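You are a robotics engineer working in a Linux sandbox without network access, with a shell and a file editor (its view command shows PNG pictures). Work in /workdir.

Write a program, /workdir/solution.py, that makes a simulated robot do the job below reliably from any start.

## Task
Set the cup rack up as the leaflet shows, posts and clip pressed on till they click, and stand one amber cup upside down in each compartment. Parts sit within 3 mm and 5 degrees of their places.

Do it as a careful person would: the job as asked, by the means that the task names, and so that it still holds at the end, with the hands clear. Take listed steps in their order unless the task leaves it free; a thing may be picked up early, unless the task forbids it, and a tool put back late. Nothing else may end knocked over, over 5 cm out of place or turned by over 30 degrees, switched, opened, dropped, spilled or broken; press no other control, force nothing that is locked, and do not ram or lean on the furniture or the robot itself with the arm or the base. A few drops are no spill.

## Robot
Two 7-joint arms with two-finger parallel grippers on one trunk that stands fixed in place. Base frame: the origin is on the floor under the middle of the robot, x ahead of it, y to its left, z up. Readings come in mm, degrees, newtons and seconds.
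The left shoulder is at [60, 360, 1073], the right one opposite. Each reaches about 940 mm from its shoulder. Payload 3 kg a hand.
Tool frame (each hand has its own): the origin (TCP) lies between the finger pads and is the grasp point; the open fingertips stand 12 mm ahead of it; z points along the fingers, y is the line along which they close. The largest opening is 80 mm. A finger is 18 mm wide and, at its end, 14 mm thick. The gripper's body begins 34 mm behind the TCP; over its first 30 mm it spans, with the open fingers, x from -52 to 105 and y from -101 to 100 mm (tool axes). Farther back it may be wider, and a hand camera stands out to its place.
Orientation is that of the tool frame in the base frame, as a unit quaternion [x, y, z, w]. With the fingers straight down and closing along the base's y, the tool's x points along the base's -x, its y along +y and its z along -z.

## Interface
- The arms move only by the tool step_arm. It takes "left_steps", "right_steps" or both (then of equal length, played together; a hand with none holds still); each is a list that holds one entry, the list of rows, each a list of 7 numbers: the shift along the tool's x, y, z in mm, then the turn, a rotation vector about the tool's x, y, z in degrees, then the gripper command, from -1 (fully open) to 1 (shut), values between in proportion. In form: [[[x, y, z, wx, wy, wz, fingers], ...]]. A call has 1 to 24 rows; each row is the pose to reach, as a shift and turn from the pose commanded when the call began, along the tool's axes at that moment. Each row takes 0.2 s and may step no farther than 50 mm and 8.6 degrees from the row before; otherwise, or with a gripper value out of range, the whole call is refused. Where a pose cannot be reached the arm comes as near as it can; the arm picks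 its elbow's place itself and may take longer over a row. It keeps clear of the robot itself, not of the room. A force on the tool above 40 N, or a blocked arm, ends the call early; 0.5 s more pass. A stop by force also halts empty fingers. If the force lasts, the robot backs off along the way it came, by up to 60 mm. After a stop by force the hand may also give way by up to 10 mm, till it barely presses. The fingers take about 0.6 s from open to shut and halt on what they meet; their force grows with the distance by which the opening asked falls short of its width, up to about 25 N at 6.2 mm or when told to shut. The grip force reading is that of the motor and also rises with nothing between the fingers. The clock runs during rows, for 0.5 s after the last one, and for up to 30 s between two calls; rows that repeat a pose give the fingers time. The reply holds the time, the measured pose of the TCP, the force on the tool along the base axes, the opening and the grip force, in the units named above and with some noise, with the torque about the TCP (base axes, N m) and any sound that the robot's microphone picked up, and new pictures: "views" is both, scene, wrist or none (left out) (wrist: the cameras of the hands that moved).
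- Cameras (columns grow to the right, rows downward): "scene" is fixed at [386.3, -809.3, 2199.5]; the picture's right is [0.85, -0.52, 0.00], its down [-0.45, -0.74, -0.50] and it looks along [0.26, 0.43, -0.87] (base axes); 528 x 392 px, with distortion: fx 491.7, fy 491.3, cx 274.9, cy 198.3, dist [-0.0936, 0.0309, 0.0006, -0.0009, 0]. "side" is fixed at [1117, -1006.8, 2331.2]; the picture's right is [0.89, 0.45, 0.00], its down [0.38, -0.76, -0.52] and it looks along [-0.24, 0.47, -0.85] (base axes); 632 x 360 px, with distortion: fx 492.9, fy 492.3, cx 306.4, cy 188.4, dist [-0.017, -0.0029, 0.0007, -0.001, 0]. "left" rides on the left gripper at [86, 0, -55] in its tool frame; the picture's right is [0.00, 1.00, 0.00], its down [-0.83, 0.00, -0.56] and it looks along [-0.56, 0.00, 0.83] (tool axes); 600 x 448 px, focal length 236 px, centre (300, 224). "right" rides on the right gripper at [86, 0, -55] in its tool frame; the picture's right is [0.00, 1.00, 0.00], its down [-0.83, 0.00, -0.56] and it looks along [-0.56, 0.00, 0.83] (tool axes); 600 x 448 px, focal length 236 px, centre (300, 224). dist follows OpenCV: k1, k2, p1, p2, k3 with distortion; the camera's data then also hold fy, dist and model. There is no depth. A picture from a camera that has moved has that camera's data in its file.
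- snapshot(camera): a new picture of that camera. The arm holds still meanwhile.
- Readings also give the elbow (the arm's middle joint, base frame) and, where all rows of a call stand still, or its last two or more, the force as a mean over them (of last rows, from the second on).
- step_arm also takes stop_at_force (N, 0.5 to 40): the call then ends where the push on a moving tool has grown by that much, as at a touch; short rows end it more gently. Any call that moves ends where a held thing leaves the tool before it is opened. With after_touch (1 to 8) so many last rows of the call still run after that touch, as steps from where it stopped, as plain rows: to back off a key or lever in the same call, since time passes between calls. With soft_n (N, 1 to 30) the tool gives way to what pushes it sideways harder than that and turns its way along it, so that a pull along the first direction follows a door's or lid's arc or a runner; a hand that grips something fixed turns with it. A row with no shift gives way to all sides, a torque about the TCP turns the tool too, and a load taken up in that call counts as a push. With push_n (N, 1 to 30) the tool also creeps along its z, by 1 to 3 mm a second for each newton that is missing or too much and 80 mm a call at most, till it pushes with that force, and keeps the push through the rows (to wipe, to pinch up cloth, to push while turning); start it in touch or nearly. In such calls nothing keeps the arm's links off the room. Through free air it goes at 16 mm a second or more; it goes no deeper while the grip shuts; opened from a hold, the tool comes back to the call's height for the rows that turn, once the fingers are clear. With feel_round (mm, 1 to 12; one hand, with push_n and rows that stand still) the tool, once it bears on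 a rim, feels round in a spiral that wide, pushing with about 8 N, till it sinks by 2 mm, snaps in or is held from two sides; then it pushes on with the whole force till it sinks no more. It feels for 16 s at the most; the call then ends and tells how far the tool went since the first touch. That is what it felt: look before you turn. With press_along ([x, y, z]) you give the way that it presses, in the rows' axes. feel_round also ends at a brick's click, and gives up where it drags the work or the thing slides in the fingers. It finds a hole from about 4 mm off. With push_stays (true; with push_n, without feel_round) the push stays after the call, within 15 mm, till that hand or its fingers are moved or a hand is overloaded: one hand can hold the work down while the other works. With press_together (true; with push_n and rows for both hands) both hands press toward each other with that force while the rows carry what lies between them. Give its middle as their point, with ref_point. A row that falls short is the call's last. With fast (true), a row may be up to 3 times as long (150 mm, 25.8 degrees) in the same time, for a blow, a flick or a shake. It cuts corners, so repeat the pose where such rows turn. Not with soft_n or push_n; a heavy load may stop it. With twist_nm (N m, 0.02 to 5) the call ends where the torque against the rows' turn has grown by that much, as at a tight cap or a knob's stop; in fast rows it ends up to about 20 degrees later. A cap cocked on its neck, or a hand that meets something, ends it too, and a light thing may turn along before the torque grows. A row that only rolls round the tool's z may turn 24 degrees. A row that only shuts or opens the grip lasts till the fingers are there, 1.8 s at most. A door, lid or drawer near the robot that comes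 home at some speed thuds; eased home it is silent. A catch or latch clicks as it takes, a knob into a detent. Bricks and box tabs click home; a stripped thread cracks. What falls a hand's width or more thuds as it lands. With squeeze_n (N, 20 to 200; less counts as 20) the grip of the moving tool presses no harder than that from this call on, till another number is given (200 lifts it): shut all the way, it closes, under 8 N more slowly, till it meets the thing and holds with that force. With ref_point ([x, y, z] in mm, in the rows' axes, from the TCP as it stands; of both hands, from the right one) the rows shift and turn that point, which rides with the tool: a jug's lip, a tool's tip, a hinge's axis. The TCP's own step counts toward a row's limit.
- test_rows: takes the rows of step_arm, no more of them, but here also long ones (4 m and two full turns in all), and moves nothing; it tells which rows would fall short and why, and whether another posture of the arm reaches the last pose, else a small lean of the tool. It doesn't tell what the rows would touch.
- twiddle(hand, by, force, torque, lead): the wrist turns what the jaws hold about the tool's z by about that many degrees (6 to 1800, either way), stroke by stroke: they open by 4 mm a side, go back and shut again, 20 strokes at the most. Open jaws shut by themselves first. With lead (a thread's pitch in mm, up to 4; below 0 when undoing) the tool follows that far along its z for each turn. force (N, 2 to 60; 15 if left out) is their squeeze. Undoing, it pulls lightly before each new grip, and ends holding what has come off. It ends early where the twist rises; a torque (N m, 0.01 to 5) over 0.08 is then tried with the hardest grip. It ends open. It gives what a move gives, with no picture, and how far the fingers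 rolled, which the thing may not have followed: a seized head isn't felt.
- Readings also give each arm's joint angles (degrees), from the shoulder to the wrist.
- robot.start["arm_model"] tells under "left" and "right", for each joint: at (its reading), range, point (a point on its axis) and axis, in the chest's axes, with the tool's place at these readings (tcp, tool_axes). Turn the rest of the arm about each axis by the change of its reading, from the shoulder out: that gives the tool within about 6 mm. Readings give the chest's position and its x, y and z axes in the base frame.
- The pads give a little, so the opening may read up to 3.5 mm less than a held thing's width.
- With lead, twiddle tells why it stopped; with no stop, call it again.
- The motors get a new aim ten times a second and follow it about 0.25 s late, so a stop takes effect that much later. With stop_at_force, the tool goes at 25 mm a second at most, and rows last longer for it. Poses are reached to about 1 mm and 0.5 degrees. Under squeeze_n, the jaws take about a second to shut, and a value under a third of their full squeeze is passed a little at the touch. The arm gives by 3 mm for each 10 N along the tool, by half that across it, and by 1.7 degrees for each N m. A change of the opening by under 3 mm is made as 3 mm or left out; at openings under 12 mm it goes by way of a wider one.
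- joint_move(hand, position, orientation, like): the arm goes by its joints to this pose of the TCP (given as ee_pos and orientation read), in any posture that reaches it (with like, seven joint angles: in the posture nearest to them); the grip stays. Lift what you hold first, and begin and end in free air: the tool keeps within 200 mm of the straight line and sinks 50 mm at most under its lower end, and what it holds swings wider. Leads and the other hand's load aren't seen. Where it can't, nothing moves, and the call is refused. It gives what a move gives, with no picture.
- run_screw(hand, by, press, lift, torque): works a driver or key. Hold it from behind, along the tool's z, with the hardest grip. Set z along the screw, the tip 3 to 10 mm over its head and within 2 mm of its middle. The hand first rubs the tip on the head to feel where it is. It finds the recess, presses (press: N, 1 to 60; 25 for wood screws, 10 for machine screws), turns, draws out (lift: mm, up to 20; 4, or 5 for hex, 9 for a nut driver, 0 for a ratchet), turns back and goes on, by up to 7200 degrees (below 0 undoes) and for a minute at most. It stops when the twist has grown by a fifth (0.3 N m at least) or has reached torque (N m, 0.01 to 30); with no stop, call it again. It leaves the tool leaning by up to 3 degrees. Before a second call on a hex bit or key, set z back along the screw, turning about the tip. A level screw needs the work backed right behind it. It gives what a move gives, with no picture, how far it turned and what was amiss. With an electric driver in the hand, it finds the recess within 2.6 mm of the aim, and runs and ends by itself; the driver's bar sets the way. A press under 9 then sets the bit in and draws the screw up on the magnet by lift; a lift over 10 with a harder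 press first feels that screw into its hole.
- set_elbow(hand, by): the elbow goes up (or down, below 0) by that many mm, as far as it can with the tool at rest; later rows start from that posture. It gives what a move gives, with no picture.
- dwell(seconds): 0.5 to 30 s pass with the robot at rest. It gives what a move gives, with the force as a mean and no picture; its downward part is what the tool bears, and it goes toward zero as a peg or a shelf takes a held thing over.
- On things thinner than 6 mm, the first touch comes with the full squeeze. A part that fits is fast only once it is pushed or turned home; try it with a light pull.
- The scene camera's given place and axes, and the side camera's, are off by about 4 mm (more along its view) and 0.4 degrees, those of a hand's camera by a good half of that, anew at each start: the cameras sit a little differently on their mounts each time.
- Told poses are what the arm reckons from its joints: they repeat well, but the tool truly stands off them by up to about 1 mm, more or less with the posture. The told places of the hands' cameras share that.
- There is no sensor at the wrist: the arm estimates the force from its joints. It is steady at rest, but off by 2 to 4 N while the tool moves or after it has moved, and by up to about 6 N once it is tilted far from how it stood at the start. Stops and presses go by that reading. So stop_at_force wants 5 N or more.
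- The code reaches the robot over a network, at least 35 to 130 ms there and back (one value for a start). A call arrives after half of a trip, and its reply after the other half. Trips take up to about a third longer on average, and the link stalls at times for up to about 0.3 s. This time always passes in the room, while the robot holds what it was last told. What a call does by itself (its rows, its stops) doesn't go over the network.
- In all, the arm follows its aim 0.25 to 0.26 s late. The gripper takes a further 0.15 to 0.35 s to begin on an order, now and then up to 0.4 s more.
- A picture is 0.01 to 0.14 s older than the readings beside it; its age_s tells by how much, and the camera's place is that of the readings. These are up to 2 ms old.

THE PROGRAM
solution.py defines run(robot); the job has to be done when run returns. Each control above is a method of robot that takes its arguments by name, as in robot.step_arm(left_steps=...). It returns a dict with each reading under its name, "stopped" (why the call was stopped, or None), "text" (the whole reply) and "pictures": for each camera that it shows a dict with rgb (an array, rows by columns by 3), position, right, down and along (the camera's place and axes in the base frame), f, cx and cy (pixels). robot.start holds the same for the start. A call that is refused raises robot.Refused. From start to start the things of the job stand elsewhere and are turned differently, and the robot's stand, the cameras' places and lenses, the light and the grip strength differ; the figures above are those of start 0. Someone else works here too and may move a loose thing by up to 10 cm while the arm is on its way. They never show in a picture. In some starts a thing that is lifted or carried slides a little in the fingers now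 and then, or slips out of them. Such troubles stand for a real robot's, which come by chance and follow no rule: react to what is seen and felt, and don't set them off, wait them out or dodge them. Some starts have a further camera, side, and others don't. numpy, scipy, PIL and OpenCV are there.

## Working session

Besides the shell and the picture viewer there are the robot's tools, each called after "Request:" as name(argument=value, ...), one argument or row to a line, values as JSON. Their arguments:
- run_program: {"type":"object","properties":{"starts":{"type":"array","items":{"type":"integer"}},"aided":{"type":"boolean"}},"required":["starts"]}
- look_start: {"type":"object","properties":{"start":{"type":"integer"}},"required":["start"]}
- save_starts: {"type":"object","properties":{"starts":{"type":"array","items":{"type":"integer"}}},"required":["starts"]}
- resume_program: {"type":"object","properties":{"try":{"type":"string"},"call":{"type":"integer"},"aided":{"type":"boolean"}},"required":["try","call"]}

Start 0 reads:
time: 0.0
left_ee_pos: [510.8, 176.7, 1001.5]
left_orientation: [0.0, 1.0, 0.0, 0.0]
left_wrist_force: [0.0, 0.0, 0.0]
left_wrist_torque: [0.0, 0.0, 0.0]
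left_finger_gap: 80.0
left_gripper_force: 0.1
left_joint angles: [16.1, -5.3, 6.0, 135.8, 0.7, 49.5, 21.6]
left_elbow: [108.0, 337.0, 1395.1]
right_ee_pos: [534.5, -389.5, 1066.0]
right_orientation: [0.0, 1.0, 0.0, 0.001]
right_wrist_force: [0.0, 0.0, 0.0]
right_wrist_torque: [0.0, 0.0, 0.0]
right_finger_gap: 80.0
right_gripper_force: 0.0
right_joint angles: [-3.3, -12.0, -0.2, 132.9, -0.1, 59.0, -3.5]
right_elbow: [75.0, -361.0, 1399.0]
chest position: [-0.0, -0.2, 1073.0]
chest axes: [[1.0, -0.0002, 0.0], [0.0002, 1.0, 0.0], [0.0, 0.0, 1.0]]
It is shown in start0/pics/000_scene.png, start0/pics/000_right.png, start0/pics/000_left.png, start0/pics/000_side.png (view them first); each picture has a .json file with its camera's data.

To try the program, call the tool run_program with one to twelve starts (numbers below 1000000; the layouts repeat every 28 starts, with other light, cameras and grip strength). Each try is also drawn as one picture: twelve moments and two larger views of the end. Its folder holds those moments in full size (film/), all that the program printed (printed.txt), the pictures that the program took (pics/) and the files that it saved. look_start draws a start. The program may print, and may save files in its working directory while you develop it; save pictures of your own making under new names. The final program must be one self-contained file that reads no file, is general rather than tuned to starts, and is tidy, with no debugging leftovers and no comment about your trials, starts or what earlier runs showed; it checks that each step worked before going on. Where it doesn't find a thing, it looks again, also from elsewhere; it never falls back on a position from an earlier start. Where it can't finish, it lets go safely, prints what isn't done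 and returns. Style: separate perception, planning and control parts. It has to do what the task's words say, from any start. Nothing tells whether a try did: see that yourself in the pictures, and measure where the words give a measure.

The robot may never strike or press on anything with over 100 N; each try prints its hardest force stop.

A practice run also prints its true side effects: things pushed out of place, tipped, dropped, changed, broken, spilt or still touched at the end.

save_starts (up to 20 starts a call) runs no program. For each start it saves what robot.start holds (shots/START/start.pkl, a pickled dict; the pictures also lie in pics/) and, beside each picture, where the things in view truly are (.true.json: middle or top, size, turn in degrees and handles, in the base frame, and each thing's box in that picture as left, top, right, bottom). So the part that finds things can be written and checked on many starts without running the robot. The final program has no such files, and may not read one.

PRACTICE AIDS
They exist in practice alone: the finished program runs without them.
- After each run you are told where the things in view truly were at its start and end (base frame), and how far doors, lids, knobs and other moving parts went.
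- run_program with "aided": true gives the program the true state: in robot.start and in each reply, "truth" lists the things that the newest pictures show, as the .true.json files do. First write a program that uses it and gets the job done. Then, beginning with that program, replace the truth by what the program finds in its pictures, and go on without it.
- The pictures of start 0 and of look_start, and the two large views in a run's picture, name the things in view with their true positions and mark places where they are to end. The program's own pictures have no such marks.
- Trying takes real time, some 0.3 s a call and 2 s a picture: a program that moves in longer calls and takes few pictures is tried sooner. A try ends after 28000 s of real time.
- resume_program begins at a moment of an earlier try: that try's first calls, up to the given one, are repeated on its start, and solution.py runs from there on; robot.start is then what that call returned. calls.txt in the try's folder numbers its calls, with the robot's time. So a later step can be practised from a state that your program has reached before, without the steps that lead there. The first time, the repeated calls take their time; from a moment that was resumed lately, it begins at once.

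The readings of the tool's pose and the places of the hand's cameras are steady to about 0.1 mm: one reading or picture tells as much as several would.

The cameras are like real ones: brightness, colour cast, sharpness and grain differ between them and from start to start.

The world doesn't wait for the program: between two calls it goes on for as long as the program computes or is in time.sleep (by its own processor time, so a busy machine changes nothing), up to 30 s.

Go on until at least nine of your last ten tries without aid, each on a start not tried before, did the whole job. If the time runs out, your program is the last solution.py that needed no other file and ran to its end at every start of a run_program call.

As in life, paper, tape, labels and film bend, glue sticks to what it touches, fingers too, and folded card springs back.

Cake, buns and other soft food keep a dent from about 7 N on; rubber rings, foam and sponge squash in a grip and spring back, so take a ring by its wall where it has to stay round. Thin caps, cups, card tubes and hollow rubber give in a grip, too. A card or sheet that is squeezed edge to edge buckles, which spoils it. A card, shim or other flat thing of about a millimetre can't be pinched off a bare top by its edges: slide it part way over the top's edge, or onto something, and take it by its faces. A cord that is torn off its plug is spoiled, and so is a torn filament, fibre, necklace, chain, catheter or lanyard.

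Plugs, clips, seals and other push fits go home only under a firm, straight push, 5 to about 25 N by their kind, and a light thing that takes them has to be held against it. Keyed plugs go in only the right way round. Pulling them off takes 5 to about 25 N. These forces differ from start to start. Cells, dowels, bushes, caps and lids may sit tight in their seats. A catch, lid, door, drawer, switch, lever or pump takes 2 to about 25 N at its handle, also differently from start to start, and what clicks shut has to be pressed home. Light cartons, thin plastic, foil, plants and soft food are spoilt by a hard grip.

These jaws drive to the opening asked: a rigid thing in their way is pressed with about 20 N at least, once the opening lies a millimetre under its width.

```bash
cd /workdir && ls -laR . | head -60 && cat start0/pics/*.json; nproc; python3 -V; python3 -c "import cv2,scipy,numpy;print(cv2.__version__,scipy.__version__,numpy.__version__)"; pip list 2>/dev/null
```

```text
.:
total 16
drwxr-xr-x  4 agent agent 4096 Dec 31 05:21 .
drwxr-xr-x 22 root  root  4096 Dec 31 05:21 ..
drwxr-xr-x  2 agent agent 4096 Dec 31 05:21 pics
drwxr-xr-x  3 agent agent 4096 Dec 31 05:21 start0

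./pics:
total 8
drwxr-xr-x 2 agent agent 4096 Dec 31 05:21 .
drwxr-xr-x 4 agent agent 4096 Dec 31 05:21 ..

./start0:
total 12
drwxr-xr-x 3 agent agent 4096 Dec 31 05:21 .
drwxr-xr-x 4 agent agent 4096 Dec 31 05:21 ..
drwxr-xr-x 2 agent agent 4096 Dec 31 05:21 pics

./start0/pics:
total 1648
drwxr-xr-x 2 agent agent   4096 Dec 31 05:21 .
drwxr-xr-x 3 agent agent   4096 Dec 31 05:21 ..
-rw-r--r-- 1 agent agent    191 Jan  1  1970 000_left.json
-rw-r--r-- 1 agent agent 443362 Jan  1  1970 000_left.png
-rw-r--r-- 1 agent agent    193 Jan  1  1970 000_right.json
-rw-r--r-- 1 agent agent 456588 Jan  1  1970 000_right.png
-rw-r--r-- 1 agent agent    275 Jan  1  1970 000_scene.json
-rw-r--r-- 1 agent agent 365513 Jan  1  1970 000_scene.png
-rw-r--r-- 1 agent agent    275 Jan  1  1970 000_side.json
-rw-r--r-- 1 agent agent 385685 Jan  1  1970 000_side.png
{"position": [424.6, 176.8, 1055.8], "right": [-0.0017, 1.0, 0.0004], "down": [0.8272, 0.0011, 0.562], "along": [0.562, 0.0013, -0.8272], "f": 235.5, "cx": 300.0, "cy": 224.0, "age_s": 0.047}{"position": [449.2, -389.4, 1120.6], "right": [-0.0022, 1.0, 0.0004], "down": [0.8265, 0.0016, 0.5628], "along": [0.5628, 0.0015, -0.8265], "f": 235.5, "cx": 300.0, "cy": 224.0, "age_s": 0.03}{"position": [386.3, -809.3, 2199.5], "right": [0.8533, -0.5215, 0.0], "down": [-0.452, -0.7395, -0.4988], "along": [0.2601, 0.4256, -0.8667], "f": 491.7, "cx": 274.9, "cy": 198.3, "fy": 491.3, "dist": [-0.0936, 0.0309, 0.0006, -0.0009, 0], "model": "radial", "age_s": 0.051}{"position": [1117.0, -1006.8, 2331.2], "right": [0.8933, 0.4496, 0.0], "down": [0.3829, -0.7609, -0.5239], "along": [-0.2355, 0.468, -0.8518], "f": 492.9, "cx": 306.4, "cy": 188.4, "fy": 492.3, "dist": [-0.017, -0.0029, 0.0007, -0.001, 0], "model": "radial", "age_s": 0.059}2
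Python 3.13.15
4.12.0 1.16.1 2.3.5
```

View /workdir/start0/pics/000_scene.png

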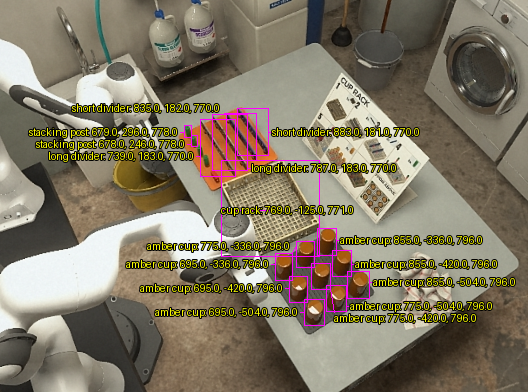

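View /workdir/start0/pics/000_right.png

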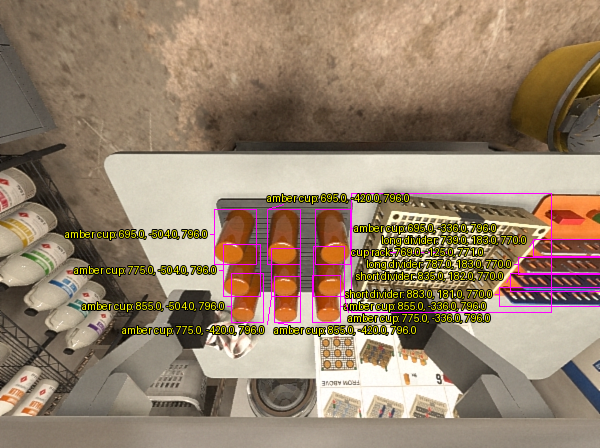

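View /workdir/start0/pics/000_left.png

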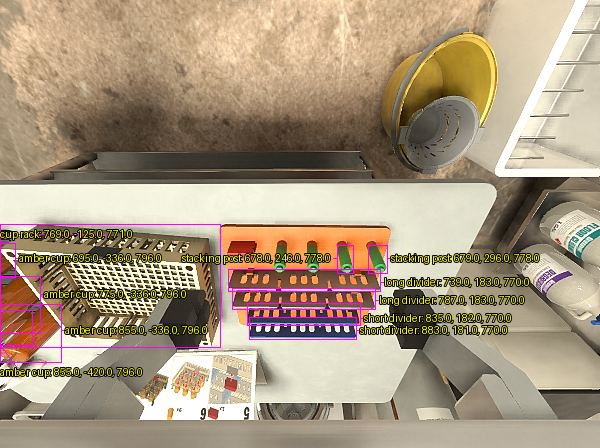

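View /workdir/start0/pics/000_side.png

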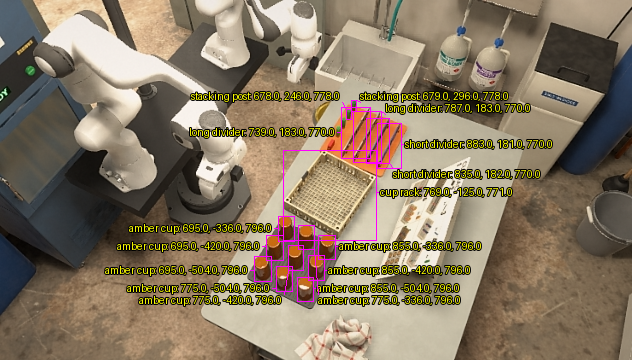

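Request:
save_starts(
  starts=[0,1,2,3,4,5,6,7,8,9,10,11,12,13],
)

```text
shots/0: start.pkl, pics/000_scene.true.json, pics/000_right.true.json, pics/000_left.true.json, pics/000_side.true.json
shots/1: start.pkl, pics/000_scene.true.json, pics/000_right.true.json, pics/000_left.true.json, pics/000_side.true.json
shots/2: start.pkl, pics/000_scene.true.json, pics/000_right.true.json, pics/000_left.true.json, pics/000_side.true.json
shots/3: start.pkl, pics/000_scene.true.json, pics/000_right.true.json, pics/000_left.true.json, pics/000_side.true.json
shots/4: start.pkl, pics/000_scene.true.json, pics/000_right.true.json, pics/000_left.true.json, pics/000_side.true.json
shots/5: start.pkl, pics/000_scene.true.json, pics/000_right.true.json, pics/000_left.true.json, pics/000_side.true.json
shots/6: start.pkl, pics/000_scene.true.json, pics/000_right.true.json, pics/000_left.true.json, pics/000_side.true.json
shots/7: start.pkl, pics/000_scene.true.json, pics/000_right.true.json, pics/000_left.true.json, pics/000_side.true.json
shots/8: start.pkl, pics/000_scene.true.json, pics/000_right.true.json, pics/000_left.true.json, pics/000_side.true.json
shots/9: start.pkl, pics/000_scene.true.json, pics/000_right.true.json, pics/000_left.true.json, pics/000_side.true.json
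shots/10: start.pkl, pics/000_scene.true.json, pics/000_right.true.json, pics/000_left.true.json, pics/000_side.true.json
shots/11: start.pkl, pics/000_scene.true.json, pics/000_right.true.json, pics/000_left.true.json, pics/000_side.true.json
shots/12: start.pkl, pics/000_scene.true.json, pics/000_right.true.json, pics/000_left.true.json, pics/000_side.true.json
shots/13: start.pkl, pics/000_scene.true.json, pics/000_right.true.json, pics/000_left.true.json, pics/000_side.true.json
```

```bash
cd /workdir && ls shots/0 shots/0/pics; cat shots/0/pics/000_scene.true.json; echo; cat shots/0/pics/000_left.true.json; echo; python3 -c "
import pickle
s=pickle.load(open('shots/0/start.pkl','rb'))
for k,v in s.items():
    if k=='pictures':
        for c,p in v.items(): print(c,{a:(b if a!='rgb' else b.shape) for a,b in p.items()})
    else: print(k,v)
"
```

```text
shots/0:
pics
start.pkl

shots/0/pics:
000_left.json
000_left.png
000_left.true.json
000_right.json
000_right.png
000_right.true.json
000_scene.json
000_scene.png
000_scene.true.json
000_side.json
000_side.png
000_side.true.json
{"time_s": 0.0, "things": [{"name": "cup rack", "centre": [769.0, -125.0, 771.0], "size": [270.0, 230.0, 62.0], "yaw": -96.0, "tilt": 0, "foot_top_z": [740.0, 802.0], "box": [221, 160, 319, 256]}, {"name": "long divider", "centre": [739.0, 183.0, 770.0], "size": [256.0, 4.0, 44.0], "yaw": -91.0, "tilt": 0, "foot_top_z": [748.0, 792.0], "box": [200, 119, 235, 176]}, {"name": "long divider", "centre": [787.0, 183.0, 770.0], "size": [256.0, 4.0, 44.0], "yaw": -91.0, "tilt": 0, "foot_top_z": [748.0, 792.0], "box": [212, 114, 247, 170]}, {"name": "short divider", "centre": [835.0, 182.0, 770.0], "size": [216.0, 4.0, 44.0], "yaw": -91.0, "tilt": 0, "foot_top_z": [748.0, 792.0], "box": [226, 113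, 256, 160]}, {"name": "short divider", "centre": [883.0, 181.0, 770.0], "size": [216.0, 4.0, 44.0], "yaw": -91.0, "tilt": 0, "foot_top_z": [748.0, 792.0], "box": [237, 108, 268, 155]}, {"name": "amber cup", "centre": [855.0, -336.0, 796.0], "size": [56.0, 56.0, 92.0], "yaw": -90.0, "tilt": 0, "foot_top_z": [750.0, 842.0], "box": [317, 228, 336, 255]}, {"name": "amber cup", "centre": [855.0, -420.0, 796.0], "size": [56.0, 56.0, 92.0], "yaw": -90.0, "tilt": 0, "foot_top_z": [750.0, 842.0], "box": [332, 250, 351, 276]}, {"name": "amber cup", "centre": [855.0, -504.0, 796.0], "size": [56.0, 56.0, 92.0], "yaw": -90.0, "tilt": 0, "foot_top_z": [750.0, 842.0], "box": [347, 271, 369, 298]}, {"name": "amber cup", "centre": [775.0, -336.0, 796.0], "size": [56.0, 56.0, 92.0], "yaw": -90.0, "tilt": 0, "foot_top_z": [750.0, 842.0], "box": [296, 241, 314, 267]}, {"name": "amber cup", "centre": [775.0, -420.0, 796.0], "size": [56.0, 56.0, 92.0], "yaw": -90.0, "tilt": 0, "foot_top_z": [750.0, 842.0], "box": [311, 263, 330, 289]}, {"name": "amber cup", "centre": [775.0, -504.0, 796.0], "size": [56.0, 56.0, 92.0], "yaw": -90.0, "tilt": 0, "foot_top_z": [750.0, 842.0], "box": [326, 285, 346, 311]}, {"name": "amber cup", "centre": [695.0, -336.0, 796.0], "size": [56.0, 56.0, 92.0], "yaw": -90.0, "tilt": 0, "foot_top_z": [750.0, 842.0], "box": [275, 253, 292, 280]}, {"name": "amber cup", "centre": [695.0, -420.0, 796.0], "size": [56.0, 56.0, 92.0], "yaw": -90.0, "tilt": 0, "foot_top_z": [750.0, 842.0], "box": [289, 276, 307, 302]}, {"name": "amber cup", "centre": [695.0, -504.0, 796.0], "size": [56.0, 56.0, 92.0], "yaw": -90.0, "tilt": 0, "foot_top_z": [750.0, 842.0], "box": [304, 299, 324, 325]}, {"name": "stacking post", "centre": [679.0, 296.0, 778.0], "size": [18.0, 18.0, 60.0], "yaw":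 -91.0, "tilt": 0, "foot_top_z": [748.0, 808.0], "box": [184, 125, 191, 137]}, {"name": "stacking post", "centre": [678.0, 246.0, 778.0], "size": [18.0, 18.0, 60.0], "yaw": -91.0, "tilt": 0, "foot_top_z": [748.0, 808.0], "box": [191, 135, 197, 146]}]}
{"time_s": 0.0, "things": [{"name": "cup rack", "centre": [769.0, -125.0, 771.0], "size": [270.0, 230.0, 62.0], "yaw": -96.0, "tilt": 0, "foot_top_z": [740.0, 802.0], "box": [0, 224, 220, 347]}, {"name": "long divider", "centre": [739.0, 183.0, 770.0], "size": [256.0, 4.0, 44.0], "yaw": -91.0, "tilt": 0, "foot_top_z": [748.0, 792.0], "box": [228, 269, 380, 291]}, {"name": "long divider", "centre": [787.0, 183.0, 770.0], "size": [256.0, 4.0, 44.0], "yaw": -91.0, "tilt": 0, "foot_top_z": [748.0, 792.0], "box": [232, 288, 375, 309]}, {"name": "short divider", "centre": [835.0, 182.0, 770.0], "size": [216.0, 4.0, 44.0], "yaw": -91.0, "tilt": 0, "foot_top_z": [748.0, 792.0], "box": [247, 303, 360, 325]}, {"name": "short divider", "centre": [883.0, 181.0, 770.0], "size": [216.0, 4.0, 44.0], "yaw": -91.0, "tilt": 0, "foot_top_z": [748.0, 792.0], "box": [249, 317, 356, 339]}, {"name": "amber cup", "centre": [855.0, -336.0, 796.0], "size": [56.0, 56.0, 92.0], "yaw": -90.0, "tilt": 0, "foot_top_z": [750.0, 842.0], "box": [0, 304, 61, 362]}, {"name": "amber cup", "centre": [855.0, -420.0, 796.0], "size": [56.0, 56.0, 92.0], "yaw": -90.0, "tilt": 0, "foot_top_z": [750.0, 842.0], "box": [0, 310, 32, 345]}, {"name": "amber cup", "centre": [855.0, -504.0, 796.0], "size": [56.0, 56.0, 92.0], "yaw": -90.0, "tilt": 0, "foot_top_z": [750.0, 842.0]}, {"name": "amber cup", "centre": [775.0, -336.0, 796.0], "size": [56.0, 56.0, 92.0], "yaw": -90.0, "tilt": 0, "foot_top_z": [750.0, 842.0], "box": [0, 276, 40, 333]}, {"name": "amber cup", "centre":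 [775.0, -420.0, 796.0], "size": [56.0, 56.0, 92.0], "yaw": -90.0, "tilt": 0, "foot_top_z": [750.0, 842.0]}, {"name": "amber cup", "centre": [775.0, -504.0, 796.0], "size": [56.0, 56.0, 92.0], "yaw": -90.0, "tilt": 0, "foot_top_z": [750.0, 842.0]}, {"name": "amber cup", "centre": [695.0, -336.0, 796.0], "size": [56.0, 56.0, 92.0], "yaw": -90.0, "tilt": 0, "foot_top_z": [750.0, 842.0], "box": [0, 243, 15, 277]}, {"name": "amber cup", "centre": [695.0, -420.0, 796.0], "size": [56.0, 56.0, 92.0], "yaw": -90.0, "tilt": 0, "foot_top_z": [750.0, 842.0]}, {"name": "amber cup", "centre": [695.0, -504.0, 796.0], "size": [56.0, 56.0, 92.0], "yaw": -90.0, "tilt": 0, "foot_top_z": [750.0, 842.0]}, {"name": "stacking post", "centre": [679.0, 296.0, 778.0], "size": [18.0, 18.0, 60.0], "yaw": -91.0, "tilt": 0, "foot_top_z": [748.0, 808.0], "box": [368, 245, 387, 273]}, {"name": "stacking post", "centre": [678.0, 246.0, 778.0], "size": [18.0, 18.0, 60.0], "yaw": -91.0, "tilt": 0, "foot_top_z": [748.0, 808.0], "box": [337, 245, 353, 273]}]}
stopped None
text time: 0.0
left_ee_pos: [510.8, 176.7, 1001.5]
left_orientation: [0.0, 1.0, 0.0, 0.0]
left_wrist_force: [0.0, 0.0, 0.0]
left_wrist_torque: [0.0, 0.0, 0.0]
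left_finger_gap: 80.0
left_gripper_force: 0.1
left_joint angles: [16.1, -5.3, 6.0, 135.8, 0.7, 49.5, 21.6]
left_elbow: [108.0, 337.0, 1395.1]
right_ee_pos: [534.5, -389.5, 1066.0]
right_orientation: [0.0, 1.0, 0.0, 0.001]
right_wrist_force: [0.0, 0.0, 0.0]
right_wrist_torque: [0.0, 0.0, 0.0]
right_finger_gap: 80.0
right_gripper_force: 0.0
right_joint angles: [-3.3, -12.0, -0.2, 132.9, -0.1, 59.0, -3.5]
right_elbow: [75.0, -361.0, 1399.0]
chest position: [-0.0, -0.2, 1073.0]
chest axes: [[1.0, -0.0002, 0.0], [0.0002, 1.0, 0.0], [0.0, 0.0, 1.0]]
time 0.0
left_ee_pos [510.8, 176.7, 1001.5]
left_orientation [0.0, 1.0, 0.0, 0.0]
left_wrist_force [0.0, 0.0, 0.0]
left_wrist_torque [0.0, 0.0, 0.0]
left_finger_gap 80.0
left_gripper_force 0.1
left_joint angles [16.1, -5.3, 6.0, 135.8, 0.7, 49.5, 21.6]
left_elbow [108.0, 337.0, 1395.1]
right_ee_pos [534.5, -389.5, 1066.0]
right_orientation [0.0, 1.0, 0.0, 0.001]
right_wrist_force [0.0, 0.0, 0.0]
right_wrist_torque [0.0, 0.0, 0.0]
right_finger_gap 80.0
right_gripper_force 0.0
right_joint angles [-3.3, -12.0, -0.2, 132.9, -0.1, 59.0, -3.5]
right_elbow [75.0, -361.0, 1399.0]
chest position [-0.0, -0.2, 1073.0]
chest axes [[1.0, -0.0002, 0.0], [0.0002, 1.0, 0.0], [0.0, 0.0, 1.0]]
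scene {'position': array([ 386.3, -809.3, 2199.5]), 'right': array([ 0.8533, -0.5215,  0.    ]), 'down': array([-0.452 , -0.7395, -0.4988]), 'along': array([ 0.2601,  0.4256, -0.8667]), 'f': 491.7, 'cx': 274.9, 'cy': 198.3, 'fy': 491.3, 'dist': array([-0.0936,  0.0309,  0.0006, -0.0009,  0.    ]), 'model': 'radial', 'age_s': 0.051, 'rgb': (392, 528, 3)}
right {'position': array([ 449.2, -389.4, 1120.6]), 'right': array([-2.2e-03,  1.0e+00,  4.0e-04]), 'down': array([0.8265, 0.0016, 0.5628]), 'along': array([ 0.5628,  0.0015, -0.8265]), 'f': 235.5, 'cx': 300.0, 'cy': 224.0, 'age_s': 0.03, 'rgb': (448, 600, 3)}
left {'position': array([ 424.6,  176.8, 1055.8]), 'right': array([-1.7e-03,  1.0e+00,  4.0e-04]), 'down': array([0.8272, 0.0011, 0.562 ]), 'along': array([ 0.562 ,  0.0013, -0.8272]), 'f': 235.5, 'cx': 300.0, 'cy': 224.0, 'age_s': 0.047, 'rgb': (448, 600, 3)}
side {'position': array([ 1117. , -1006.8,  2331.2]), 'right': array([0.8933, 0.4496, 0.    ]), 'down': array([ 0.3829, -0.7609, -0.5239]), 'along': array([-0.2355,  0.468 , -0.8518]), 'f': 492.9, 'cx': 306.4, 'cy': 188.4, 'fy': 492.3, 'dist': array([-0.017 , -0.0029,  0.0007, -0.001 ,  0.    ]), 'model': 'radial', 'age_s': 0.059, 'rgb': (360, 632, 3)}
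arm_model {'left': {'at': [16.06, -5.33, 6.02, 135.79, 0.72, 49.53, 21.56], 'range': [[-164.0, 164.0], [-99.0, 99.0], [-164.0, 164.0], [6.0, 174.0], [-164.0, 164.0], [-33.0, 179.0], [-209.0, 119.0]], 'point': [[60.0, 360.0, 0.0], [60.0, 360.0, 0.0], [31.8, 368.1, 314.6], [107.9, 337.2, 322.3], [428.9, 209.1, 135.7], [428.9, 209.1, 135.7], [510.7, 176.8, 28.6]], 'axis': [[0.0, 0.0, -1.0], [0.2766, 0.961, 0.0], [0.0893, -0.0257, -0.9957], [0.3754, 0.9268, 0.0097], [-0.7072, 0.2797, 0.6493], [0.3678, 0.9299, 0.0001], [0.0003, -0.0002, 1.0]], 'slides': [False, False, False, False, False, False, False], 'tcp': [510.7, 176.8, -71.4], 'tool_axes': [[-1.0, 0.0004, 0.0003], [0.0004, 1.0, 0.0002], [-0.0003, 0.0002, -1.0]]}, 'right': {'at': [-3.28, -11.97, -0.23, 132.86, -0.06, 59.04, -3.49], 'range': [[-164.0, 164.0], [-99.0, 99.0], [-164.0, 164.0], [6.0, 174.0], [-164.0, 164.0], [-33.0, 179.0], [-209.0, 119.0]], 'point': [[60.0, -360.0, 0.0], [60.0, -360.0, 0.0], [-5.4, -356.3, 309.1], [75.1, -361.2, 326.2], [446.3, -383.8, 199.9], [446.3, -383.8, 199.9], [534.3, -389.2, 93.0]], 'axis': [[0.0, 0.0, 1.0], [0.0572, 0.9984, 0.0], [-0.207, 0.0119, 0.9783], [0.0611, 0.9981, 0.0008], [0.8565, -0.052, -0.5134], [0.0606, 0.9982, 0.0], [0.0011, -0.0001, -1.0]], 'slides': [False, False, False, False, False, False, False], 'tcp': [534.4, -389.2, -7.0], 'tool_axes': [[-1.0, -0.0002, -0.0011], [-0.0002, 1.0, -0.0001], [0.0011, -0.0001, -1.0]]}}
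```

```bash
cd /workdir && mkdir -p dev && cat > dev/montage.py <<'E'
import pickle,sys,numpy as np,cv2
def mont(ims,cols,path):
    h=max(i.shape[0] for i in ims);w=max(i.shape[1] for i in ims)
    rows=(len(ims)+cols-1)//cols
    M=np.zeros((rows*h,cols*w,3),np.uint8)
    for k,i in enumerate(ims):
        if i.ndim==2: i=np.dstack([i]*3)
        M[k//cols*h:k//cols*h+i.shape[0],k%cols*w:k%cols*w+i.shape[1]]=i
    cv2.imwrite(path,M[...,::-1])
if __name__=='__main__':
    ims=[]
    for s in map(int,sys.argv[3:]):
        d=pickle.load(open(f'shots/{s}/start.pkl','rb'))
        im=d['pictures'][sys.argv[1]]['rgb'].copy()
        cv2.putText(im,str(s),(5,20),0,0.7,(255,255,0),2)
        ims.append(im)
    mont(ims,3,sys.argv[2])
E
python3 dev/montage.py scene dev/m1.png 0 1 2 3 4 5 6 7 8; python3 - <<'E'
import json,glob
for s in range(14):
    print('--',s)
    seen={}
    for f in glob.glob(f'/workdir/shots/{s}/pics/*.true.json'):
        for t in json.load(open(f))['things']:
            seen[(t['name'],tuple(t['centre']))]=t
    for t in seen.values():
        print({k:v for k,v in t.items() if k!='box'}.values()) if (t['name']!='amber cup') and s<5 else None
    print([t['centre'] for t in seen.values() if t['name']=='amber cup'][::4], set(t['name'] for t in seen.values()))
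E
```

```text
-- 0
dict_values(['cup rack', [769.0, -125.0, 771.0], [270.0, 230.0, 62.0], -96.0, 0, [740.0, 802.0]])
dict_values(['long divider', [739.0, 183.0, 770.0], [256.0, 4.0, 44.0], -91.0, 0, [748.0, 792.0]])
dict_values(['long divider', [787.0, 183.0, 770.0], [256.0, 4.0, 44.0], -91.0, 0, [748.0, 792.0]])
dict_values(['short divider', [835.0, 182.0, 770.0], [216.0, 4.0, 44.0], -91.0, 0, [748.0, 792.0]])
dict_values(['short divider', [883.0, 181.0, 770.0], [216.0, 4.0, 44.0], -91.0, 0, [748.0, 792.0]])
dict_values(['stacking post', [679.0, 296.0, 778.0], [18.0, 18.0, 60.0], -91.0, 0, [748.0, 808.0]])
dict_values(['stacking post', [678.0, 246.0, 778.0], [18.0, 18.0, 60.0], -91.0, 0, [748.0, 808.0]])
[[855.0, -336.0, 796.0], [775.0, -420.0, 796.0], [695.0, -504.0, 796.0]] {'short divider', 'long divider', 'cup rack', 'amber cup', 'stacking post'}
-- 1
dict_values(['cup rack', [799.0, -142.0, 771.0], [270.0, 230.0, 62.0], -90.0, 0, [740.0, 802.0]])
dict_values(['long divider', [767.0, 209.0, 770.0], [256.0, 4.0, 44.0], -106.0, 0, [748.0, 792.0]])
dict_values(['long divider', [813.0, 196.0, 770.0], [256.0, 4.0, 44.0], -106.0, 0, [748.0, 792.0]])
dict_values(['short divider', [860.0, 183.0, 770.0], [216.0, 4.0, 44.0], -106.0, 0, [748.0, 792.0]])
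dict_values(['short divider', [906.0, 170.0, 770.0], [216.0, 4.0, 44.0], -106.0, 0, [748.0, 792.0]])
dict_values(['stacking post', [739.0, 334.0, 778.0], [18.0, 18.0, 60.0], -106.0, 0, [748.0, 808.0]])
dict_values(['stacking post', [725.0, 286.0, 778.0], [18.0, 18.0, 60.0], -106.0, 0, [748.0, 808.0]])
[[855.0, -336.0, 796.0], [775.0, -420.0, 796.0], [695.0, -504.0, 796.0]] {'short divider', 'long divider', 'cup rack', 'amber cup', 'stacking post'}
-- 2
dict_values(['cup rack', [766.0, -137.0, 771.0], [270.0, 230.0, 62.0], -87.0, 0, [740.0, 802.0]])
dict_values(['long divider', [743.0, 197.0, 770.0], [256.0, 4.0, 44.0], -88.0, 0, [748.0, 792.0]])
dict_values(['long divider', [791.0, 199.0, 770.0], [256.0, 4.0, 44.0], -88.0, 0, [748.0, 792.0]])
dict_values(['short divider', [839.0, 200.0, 770.0], [216.0, 4.0, 44.0], -88.0, 0, [748.0, 792.0]])
dict_values(['short divider', [887.0, 202.0, 770.0], [216.0, 4.0, 44.0], -88.0, 0, [748.0, 792.0]])
dict_values(['stacking post', [678.0, 307.0, 778.0], [18.0, 18.0, 60.0], -88.0, 0, [748.0, 808.0]])
dict_values(['stacking post', [680.0, 257.0, 778.0], [18.0, 18.0, 60.0], -88.0, 0, [748.0, 808.0]])
[[855.0, -336.0, 796.0], [775.0, -420.0, 796.0], [695.0, -504.0, 796.0]] {'short divider', 'long divider', 'cup rack', 'amber cup', 'stacking post'}
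-- 3
dict_values(['cup rack', [797.0, -124.0, 771.0], [270.0, 230.0, 62.0], -95.0, 0, [740.0, 802.0]])
dict_values(['long divider', [729.0, 200.0, 770.0], [256.0, 4.0, 44.0], -87.0, 0, [748.0, 792.0]])
dict_values(['long divider', [777.0, 202.0, 770.0], [256.0, 4.0, 44.0], -87.0, 0, [748.0, 792.0]])
dict_values(['short divider', [825.0, 204.0, 770.0], [216.0, 4.0, 44.0], -87.0, 0, [748.0, 792.0]])
dict_values(['short divider', [873.0, 206.0, 770.0], [216.0, 4.0, 44.0], -87.0, 0, [748.0, 792.0]])
dict_values(['stacking post', [662.0, 309.0, 778.0], [18.0, 18.0, 60.0], -87.0, 0, [748.0, 808.0]])
dict_values(['stacking post', [665.0, 259.0, 778.0], [18.0, 18.0, 60.0], -87.0, 0, [748.0, 808.0]])
[[852.0, -331.0, 796.0], [774.0, -416.0, 796.0], [696.0, -502.0, 796.0]] {'short divider', 'long divider', 'cup rack', 'amber cup', 'stacking post'}
-- 4
dict_values(['cup rack', [783.0, -132.0, 771.0], [270.0, 230.0, 62.0], -86.0, 0, [740.0, 802.0]])
dict_values(['long divider', [736.0, 225.0, 770.0], [256.0, 4.0, 44.0], -98.0, 0, [748.0, 792.0]])
dict_values(['long divider', [784.0, 219.0, 770.0], [256.0, 4.0, 44.0], -98.0, 0, [748.0, 792.0]])
dict_values(['short divider', [831.0, 212.0, 770.0], [216.0, 4.0, 44.0], -98.0, 0, [748.0, 792.0]])
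dict_values(['short divider', [879.0, 205.0, 770.0], [216.0, 4.0, 44.0], -98.0, 0, [748.0, 792.0]])
dict_values(['stacking post', [691.0, 345.0, 778.0], [18.0, 18.0, 60.0], -98.0, 0, [748.0, 808.0]])
dict_values(['stacking post', [684.0, 295.0, 778.0], [18.0, 18.0, 60.0], -98.0, 0, [748.0, 808.0]])
[[855.0, -336.0, 796.0], [775.0, -420.0, 796.0], [695.0, -504.0, 796.0]] {'short divider', 'long divider', 'cup rack', 'amber cup', 'stacking post'}
-- 5
[[870.0, -341.0, 796.0], [782.0, -416.0, 796.0], [693.0, -491.0, 796.0]] {'short divider', 'long divider', 'cup rack', 'amber cup', 'stacking post'}
-- 6
[[855.0, -336.0, 796.0], [775.0, -420.0, 796.0], [695.0, -504.0, 796.0]] {'short divider', 'long divider', 'cup rack', 'amber cup', 'stacking post'}
-- 7
[[855.0, -336.0, 796.0], [775.0, -420.0, 796.0], [695.0, -504.0, 796.0]] {'short divider', 'long divider', 'cup rack', 'amber cup', 'stacking post'}
-- 8
[[855.0, -336.0, 796.0], [775.0, -420.0, 796.0], [695.0, -504.0, 796.0]] {'short divider', 'long divider', 'cup rack', 'amber cup', 'stacking post'}
-- 9
[[855.0, -336.0, 796.0], [775.0, -420.0, 796.0], [695.0, -504.0, 796.0]] {'short divider', 'long divider', 'cup rack', 'amber cup', 'stacking post'}
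-- 10
[[857.0, -341.0, 796.0], [776.0, -423.0, 796.0], [695.0, -506.0, 796.0]] {'short divider', 'long divider', 'cup rack', 'amber cup', 'stacking post'}
-- 11
[[855.0, -336.0, 796.0], [775.0, -420.0, 796.0], [695.0, -504.0, 796.0]] {'short divider', 'long divider', 'cup rack', 'amber cup', 'stacking post'}
-- 12
[[855.0, -336.0, 796.0], [775.0, -420.0, 796.0], [695.0, -504.0, 796.0]] {'short divider', 'long divider', 'cup rack', 'amber cup', 'stacking post'}
-- 13
[[855.0, -336.0, 796.0], [775.0, -420.0, 796.0], [695.0, -504.0, 796.0]] {'short divider', 'long divider', 'cup rack', 'amber cup', 'stacking post'}
```

View /workdir/dev/m1.png

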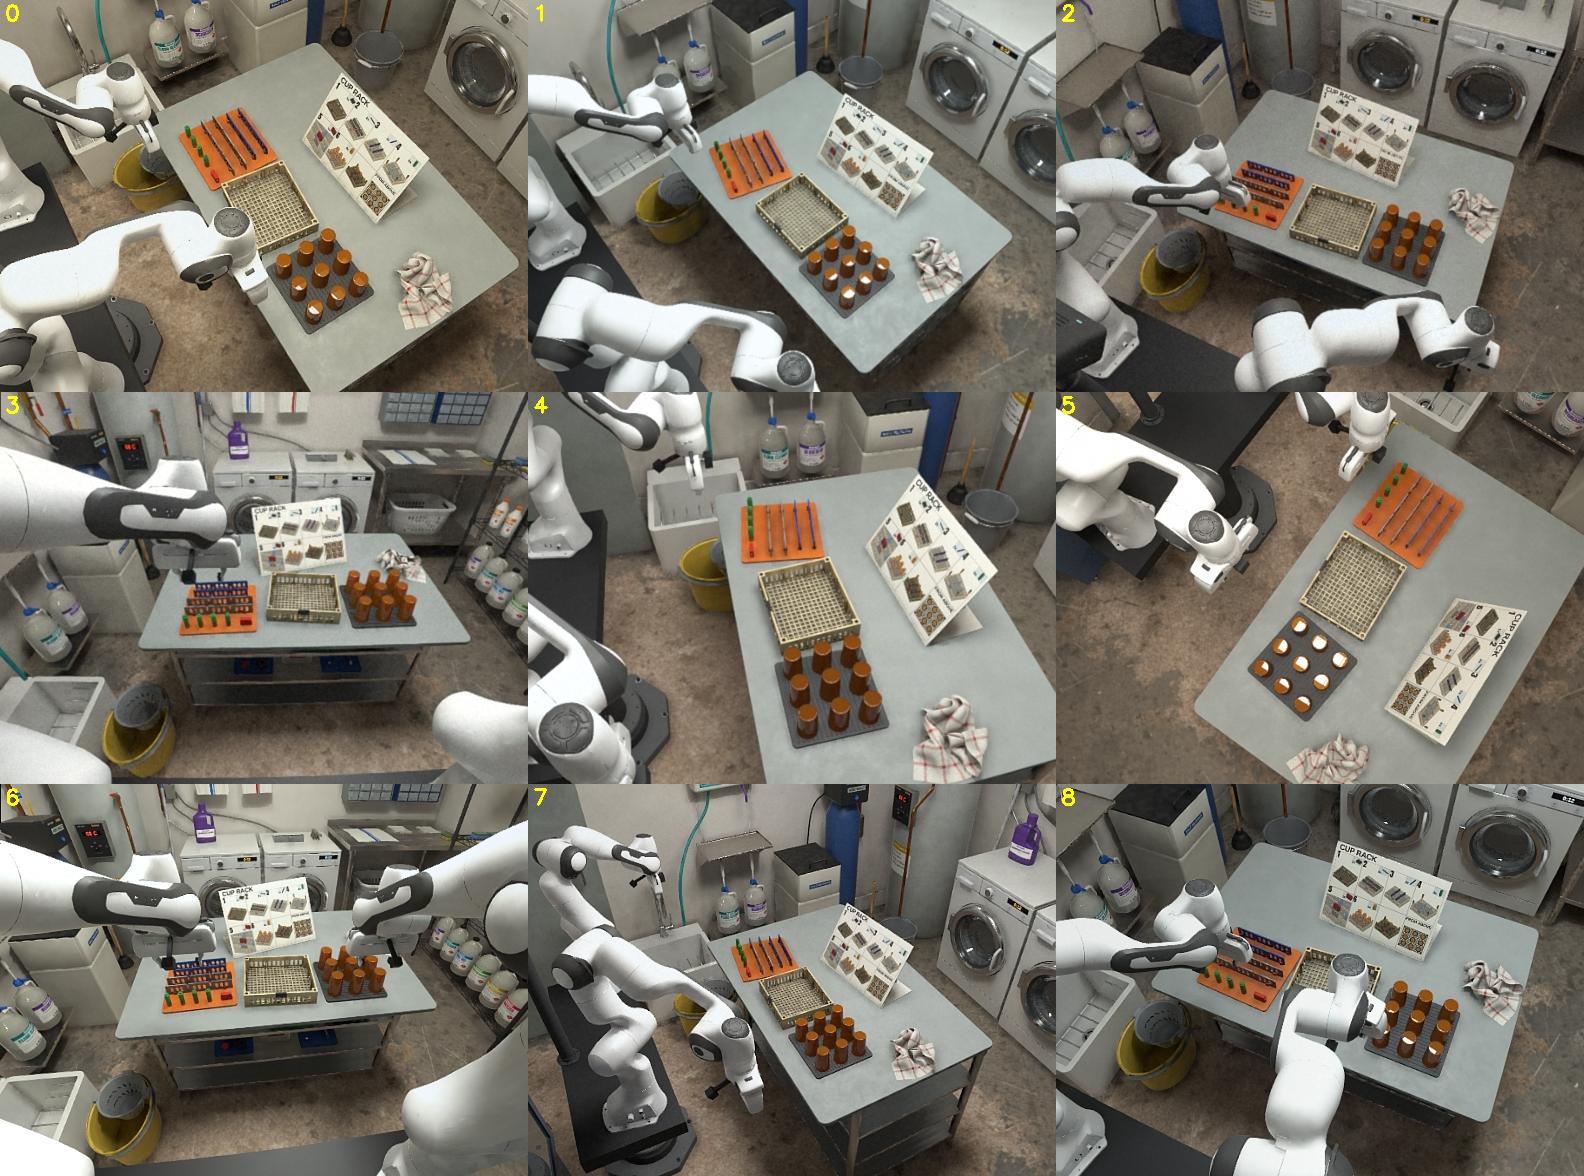

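```bash
cd /workdir && cat > dev/geo.py <<'E'
import numpy as np, cv2, pickle, json
def ray(p,uv):
    uv=np.asarray(uv,float).reshape(-1,2)
    K=np.array([[p['f'],0,p['cx']],[0,p.get('fy',p['f']),p['cy']],[0,0,1]])
    n=cv2.undistortPoints(uv.reshape(-1,1,2),K,np.array(p.get('dist',[0]*5),float)).reshape(-1,2)
    R=np.array([p['right'],p['down'],p['along']])
    d=np.c_[n,np.ones(len(n))]@R
    return d/np.linalg.norm(d,axis=1,keepdims=True)
def onz(p,uv,z):
    d=ray(p,uv);o=np.array(p['position'])
    return o+d*((z-o[2])/d[:,2])[:,None]
def tri(*obs):
    A=np.zeros((3,3));b=np.zeros(3)
    for p,uv in obs:
        d=ray(p,uv)[0];M=np.eye(3)-np.outer(d,d);A+=M;b+=M@np.array(p['position'])
    return np.linalg.solve(A,b)
def load(path):
    p=json.load(open(path.replace('.png','.json')))
    for k in ('position','right','down','along'): p[k]=np.array(p[k],float)
    p['rgb']=cv2.imread(path)[...,::-1].copy();return p
E
cd dev; python3 - <<'E'
from geo import *
a=load('../shots/0/pics/000_scene.png');b=load('../shots/0/pics/000_side.png')
print(tri((a,(342,71)),(b,(468,156))))
print(tri((a,(432,161)),(b,(449,275))))
print(onz(a,[(303,137),(377,223)],740))
import pickle
for s in range(14):
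    d=pickle.load(open(f'../shots/{s}/start.pkl','rb'))
    print(s,d['left_ee_pos'],d['left_orientation'],d['right_ee_pos'],d['right_orientation'],d['chest position'],d['chest axes'][0],[(c,p['f'],p['rgb'].shape[:2]) for c,p in d['pictures'].items()])
E
```

```text
[1169.59455142   53.46203432 1034.28162419]
[1249.62903756 -331.10845296  948.53024049]
[[1049.50456957   76.54474733  740.        ]
 [1065.93894096 -351.97220474  740.        ]]
0 [510.8, 176.7, 1001.5] [0.0, 1.0, 0.0, 0.0] [534.5, -389.5, 1066.0] [0.0, 1.0, 0.0, 0.001] [-0.0, -0.2, 1073.0] [1.0, -0.0002, 0.0] [('scene', 491.7, (392, 528)), ('right', 235.5, (448, 600)), ('left', 235.5, (448, 600)), ('side', 492.9, (360, 632))]
1 [564.7, 200.7, 1060.8] [0.0, 1.0, 0.0, 0.0] [326.2, -684.7, 1054.1] [0.001, 1.0, 0.0, 0.0] [-0.0, 0.0, 1073.0] [1.0, -0.0002, 0.0] [('scene', 491.7, (392, 528)), ('right', 235.5, (448, 600)), ('left', 235.5, (448, 600)), ('side', 492.9, (360, 632))]
2 [530.5, 154.8, 1028.0] [0.0, 1.0, 0.0, 0.0] [325.7, -685.1, 1003.1] [0.0, 1.0, 0.0, 0.0] [0.1, -0.1, 1073.0] [1.0, 0.0, 0.0] [('scene', 491.7, (392, 528)), ('right', 235.5, (448, 600)), ('left', 235.5, (448, 600)), ('side', 492.9, (360, 632))]
3 [504.1, 174.6, 1093.9] [0.0, 1.0, 0.0, 0.0] [329.0, -682.4, 1090.7] [0.0, 1.0, 0.0, 0.0] [-0.0, 0.1, 1073.1] [1.0, 0.0, 0.0] [('scene', 293.5, (392, 528)), ('right', 235.5, (448, 600)), ('left', 235.5, (448, 600)), ('side', 492.9, (360, 632))]
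4 [531.0, 159.7, 1049.0] [0.001, 1.0, 0.0, 0.001] [329.3, -681.5, 1035.1] [0.002, 1.0, 0.001, 0.0] [0.0, -0.2, 1073.0] [1.0, -0.0002, 0.0] [('scene', 491.7, (392, 528)), ('right', 235.5, (448, 600)), ('left', 235.5, (448, 600)), ('side', 492.9, (360, 632))]
5 [628.9, 119.0, 1090.8] [0.0, 1.0, -0.001, 0.0] [511.0, -307.7, 1075.2] [0.001, 1.0, 0.0, 0.0] [0.0, -0.1, 1073.1] [1.0, -0.0002, 0.0] [('scene', 491.7, (392, 528)), ('right', 235.5, (448, 600)), ('left', 235.5, (448, 600)), ('side', 492.9, (360, 632))]
6 [542.7, 167.7, 1062.2] [0.002, 1.0, 0.0, 0.0] [552.6, -391.3, 1006.3] [-0.001, 1.0, 0.0, -0.001] [-0.0, -0.1, 1073.2] [1.0, -0.0002, 0.0] [('scene', 287.9, (392, 528)), ('right', 235.5, (448, 600)), ('left', 235.5, (448, 600)), ('side', 492.9, (360, 632))]
7 [400.9, 605.5, 1017.7] [0.0, 1.0, 0.0, 0.0] [329.0, -682.5, 1018.7] [0.0, 1.0, 0.0, 0.0] [0.1, -0.1, 1073.1] [1.0, -0.0002, 0.0] [('scene', 491.7, (392, 528)), ('right', 235.5, (448, 600)), ('left', 235.5, (448, 600)), ('side', 492.9, (360, 632))]
8 [624.4, 142.4, 1032.0] [-0.001, 1.0, 0.0, 0.0] [553.2, -269.7, 1046.2] [0.0, 1.0, 0.0, 0.0] [-0.1, -0.1, 1073.0] [1.0, -0.0002, 0.0] [('scene', 491.7, (392, 528)), ('right', 235.5, (448, 600)), ('left', 235.5, (448, 600)), ('side', 441.5, (360, 632))]
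9 [573.7, 218.6, 1040.6] [0.0, 1.0, 0.0, 0.0] [328.6, -682.4, 996.6] [-0.001, 1.0, 0.0, 0.0] [-0.2, -0.0, 1072.9] [1.0, 0.0, 0.0] [('scene', 491.7, (392, 528)), ('right', 235.5, (448, 600)), ('left', 235.5, (448, 600)), ('side', 492.9, (360, 632))]
10 [547.1, 92.4, 1016.3] [0.0, 1.0, 0.0, 0.0] [549.5, -394.0, 997.6] [0.0, 1.0, 0.0, 0.0] [-0.0, -0.0, 1073.0] [1.0, -0.0002, 0.0] [('scene', 491.7, (392, 528)), ('right', 235.5, (448, 600)), ('left', 235.5, (448, 600)), ('side', 492.9, (360, 632))]
11 [593.3, 216.8, 989.9] [0.001, 1.0, 0.0, 0.001] [331.3, -681.1, 1019.9] [-0.001, 1.0, 0.0, 0.0] [0.0, 0.1, 1073.0] [1.0, -0.0002, 0.0] [('scene', 491.7, (392, 528)), ('right', 235.5, (448, 600)), ('left', 235.5, (448, 600)), ('side', 492.9, (360, 632))]
12 [400.3, 606.7, 1010.2] [0.0, 1.0, 0.001, 0.001] [329.8, -681.6, 1031.9] [0.0, 1.0, 0.0, 0.0] [0.0, 0.0, 1072.8] [1.0, -0.0002, 0.0] [('scene', 491.7, (392, 528)), ('right', 235.5, (448, 600)), ('left', 235.5, (448, 600)), ('side', 492.9, (360, 632))]
13 [623.8, 105.8, 1020.7] [0.001, 1.0, 0.0, 0.0] [326.3, -684.3, 1070.0] [0.0, 1.0, 0.0, 0.0] [0.1, -0.0, 1073.1] [1.0, -0.0002, 0.0] [('scene', 491.7, (392, 528)), ('right', 235.5, (448, 600)), ('left', 235.5, (448, 600)), ('side', 492.9, (360, 632))]
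```

Request:
save_starts(
  starts=[14,15,16,17],
)

```text
shots/14: start.pkl, pics/000_scene.true.json, pics/000_right.true.json, pics/000_left.true.json, pics/000_side.true.json
shots/15: start.pkl, pics/000_scene.true.json, pics/000_right.true.json, pics/000_left.true.json, pics/000_side.true.json
shots/16: start.pkl, pics/000_scene.true.json, pics/000_right.true.json, pics/000_left.true.json, pics/000_side.true.json
shots/17: start.pkl, pics/000_scene.true.json, pics/000_right.true.json, pics/000_left.true.json, pics/000_side.true.json
```

```bash
cd /workdir && cat > dev/base.py <<'E'
import numpy as np, cv2, pickle
from scipy.spatial.transform import Rotation as Rot, Slerp
DOWN=Rot.from_quat([0,1,0,0])
def ori(yaw=0,pitch=0,roll=0):
    # pitch>0: fingers lean toward +x (before yaw)
    return Rot.from_euler('z',yaw,degrees=True)*Rot.from_euler('y',-pitch,degrees=True)*Rot.from_euler('x',roll,degrees=True)*DOWN
CAM=np.array([86,0,-55.])
def gcmd(gap): return float(np.clip(1-gap/40,-1,1))
class Arm:
    def __init__(s,robot,name):
        s.r=robot;s.n=name;s.last=robot.start
        s.p=np.array(robot.start[name+'_ee_pos'],float);s.R=Rot.from_quat(robot.start[name+'_orientation']);s.g=-1
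    def rd(s,k): return np.array(s.last[s.n+'_'+k])
    def rows(s,poses):
        return [[*map(float,s.R.inv().apply(p-s.p)),*map(float,(s.R.inv()*R).as_rotvec(degrees=True)),g] for p,R,g in poses]
    def play(s,poses,**kw):
        for i in range(0,len(poses),24):
            ch=poses[i:i+24]
            s.last=s.r.step_arm(**{s.n+'_steps':[s.rows(ch)]},**kw)
            s.p,s.R,s.g=ch[-1]
            if s.last['stopped'] or 'push_n' in kw:
                print('stopped',s.last['stopped'])
                s.p=s.rd('ee_pos');s.R=Rot.from_quat(s.rd('orientation'));break
        return s.last
    def go(s,p=None,R=None,gap=None,step=40,hold=0,**kw):
        p=s.p if p is None else np.array(p,float);R=s.R if R is None else R
        g=s.g if gap is None else gcmd(gap)
        n=int(max(1,np.ceil(np.linalg.norm(p-s.p)/step),np.ceil(np.degrees((s.R.inv()*R).magnitude())/8)))
        sl=Slerp([0,1],Rot.concatenate([s.R,R]))
        poses=[(s.p+(p-s.p)*k/n,sl(k/n),g) for k in range(1,n+1)]+[(p,R,g)]*hold
        o=s.play(poses,**kw)
        print(s.n,'t',o['time'],'aim',p.round(1),'err',(s.rd('ee_pos')-p).round(1),(Rot.from_quat(s.rd('orientation'))*R.inv()).as_rotvec(degrees=True).round(1),'F',s.rd('wrist_force'),'gap',s.rd('finger_gap'))
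        return o
    def look(s,cam,R):
        s.go(np.array(cam)-R.apply(CAM),R,hold=1)
        return s.snap()
    def snap(s): return s.r.snapshot(camera=s.n)
E
cat > dev/e1.py <<'E'
def run(robot):
    import os; print(os.getcwd())
    L=Arm(robot,'left');R=Arm(robot,'right')
    print(robot.start.get('truth'))
    R.go([700,-200,1050],ori(0,30))
    o=R.look([860,-140,1000],ori(0,38));print(o['text'],o.keys())
    for y in (-20,-140,-260):
        R.look([960,y,990],ori(0,45))
    for y in (-260,-140,-20):
        R.look([940,y,935],ori(0,25))
    R.go([700,-300,1050],ori(0,0))
    R.look([560,-125,1050],ori(0,0))
    R.look([770,-125,1050],ori(0,-34))
    R.look([600,-125,930],ori(0,0))
    R.go([600,-400,1050],ori(0,0))
    L.look([600,180,950],ori(0,0))
    L.look([680,180,930],ori(0,-34))
    L.look([590,80,880],ori(0,0))
    L.look([580,220,860],ori(0,20))
    print(L.last['text'],L.last.keys())
E
cat dev/base.py dev/e1.py > solution.py
```

```text
(no output)
```

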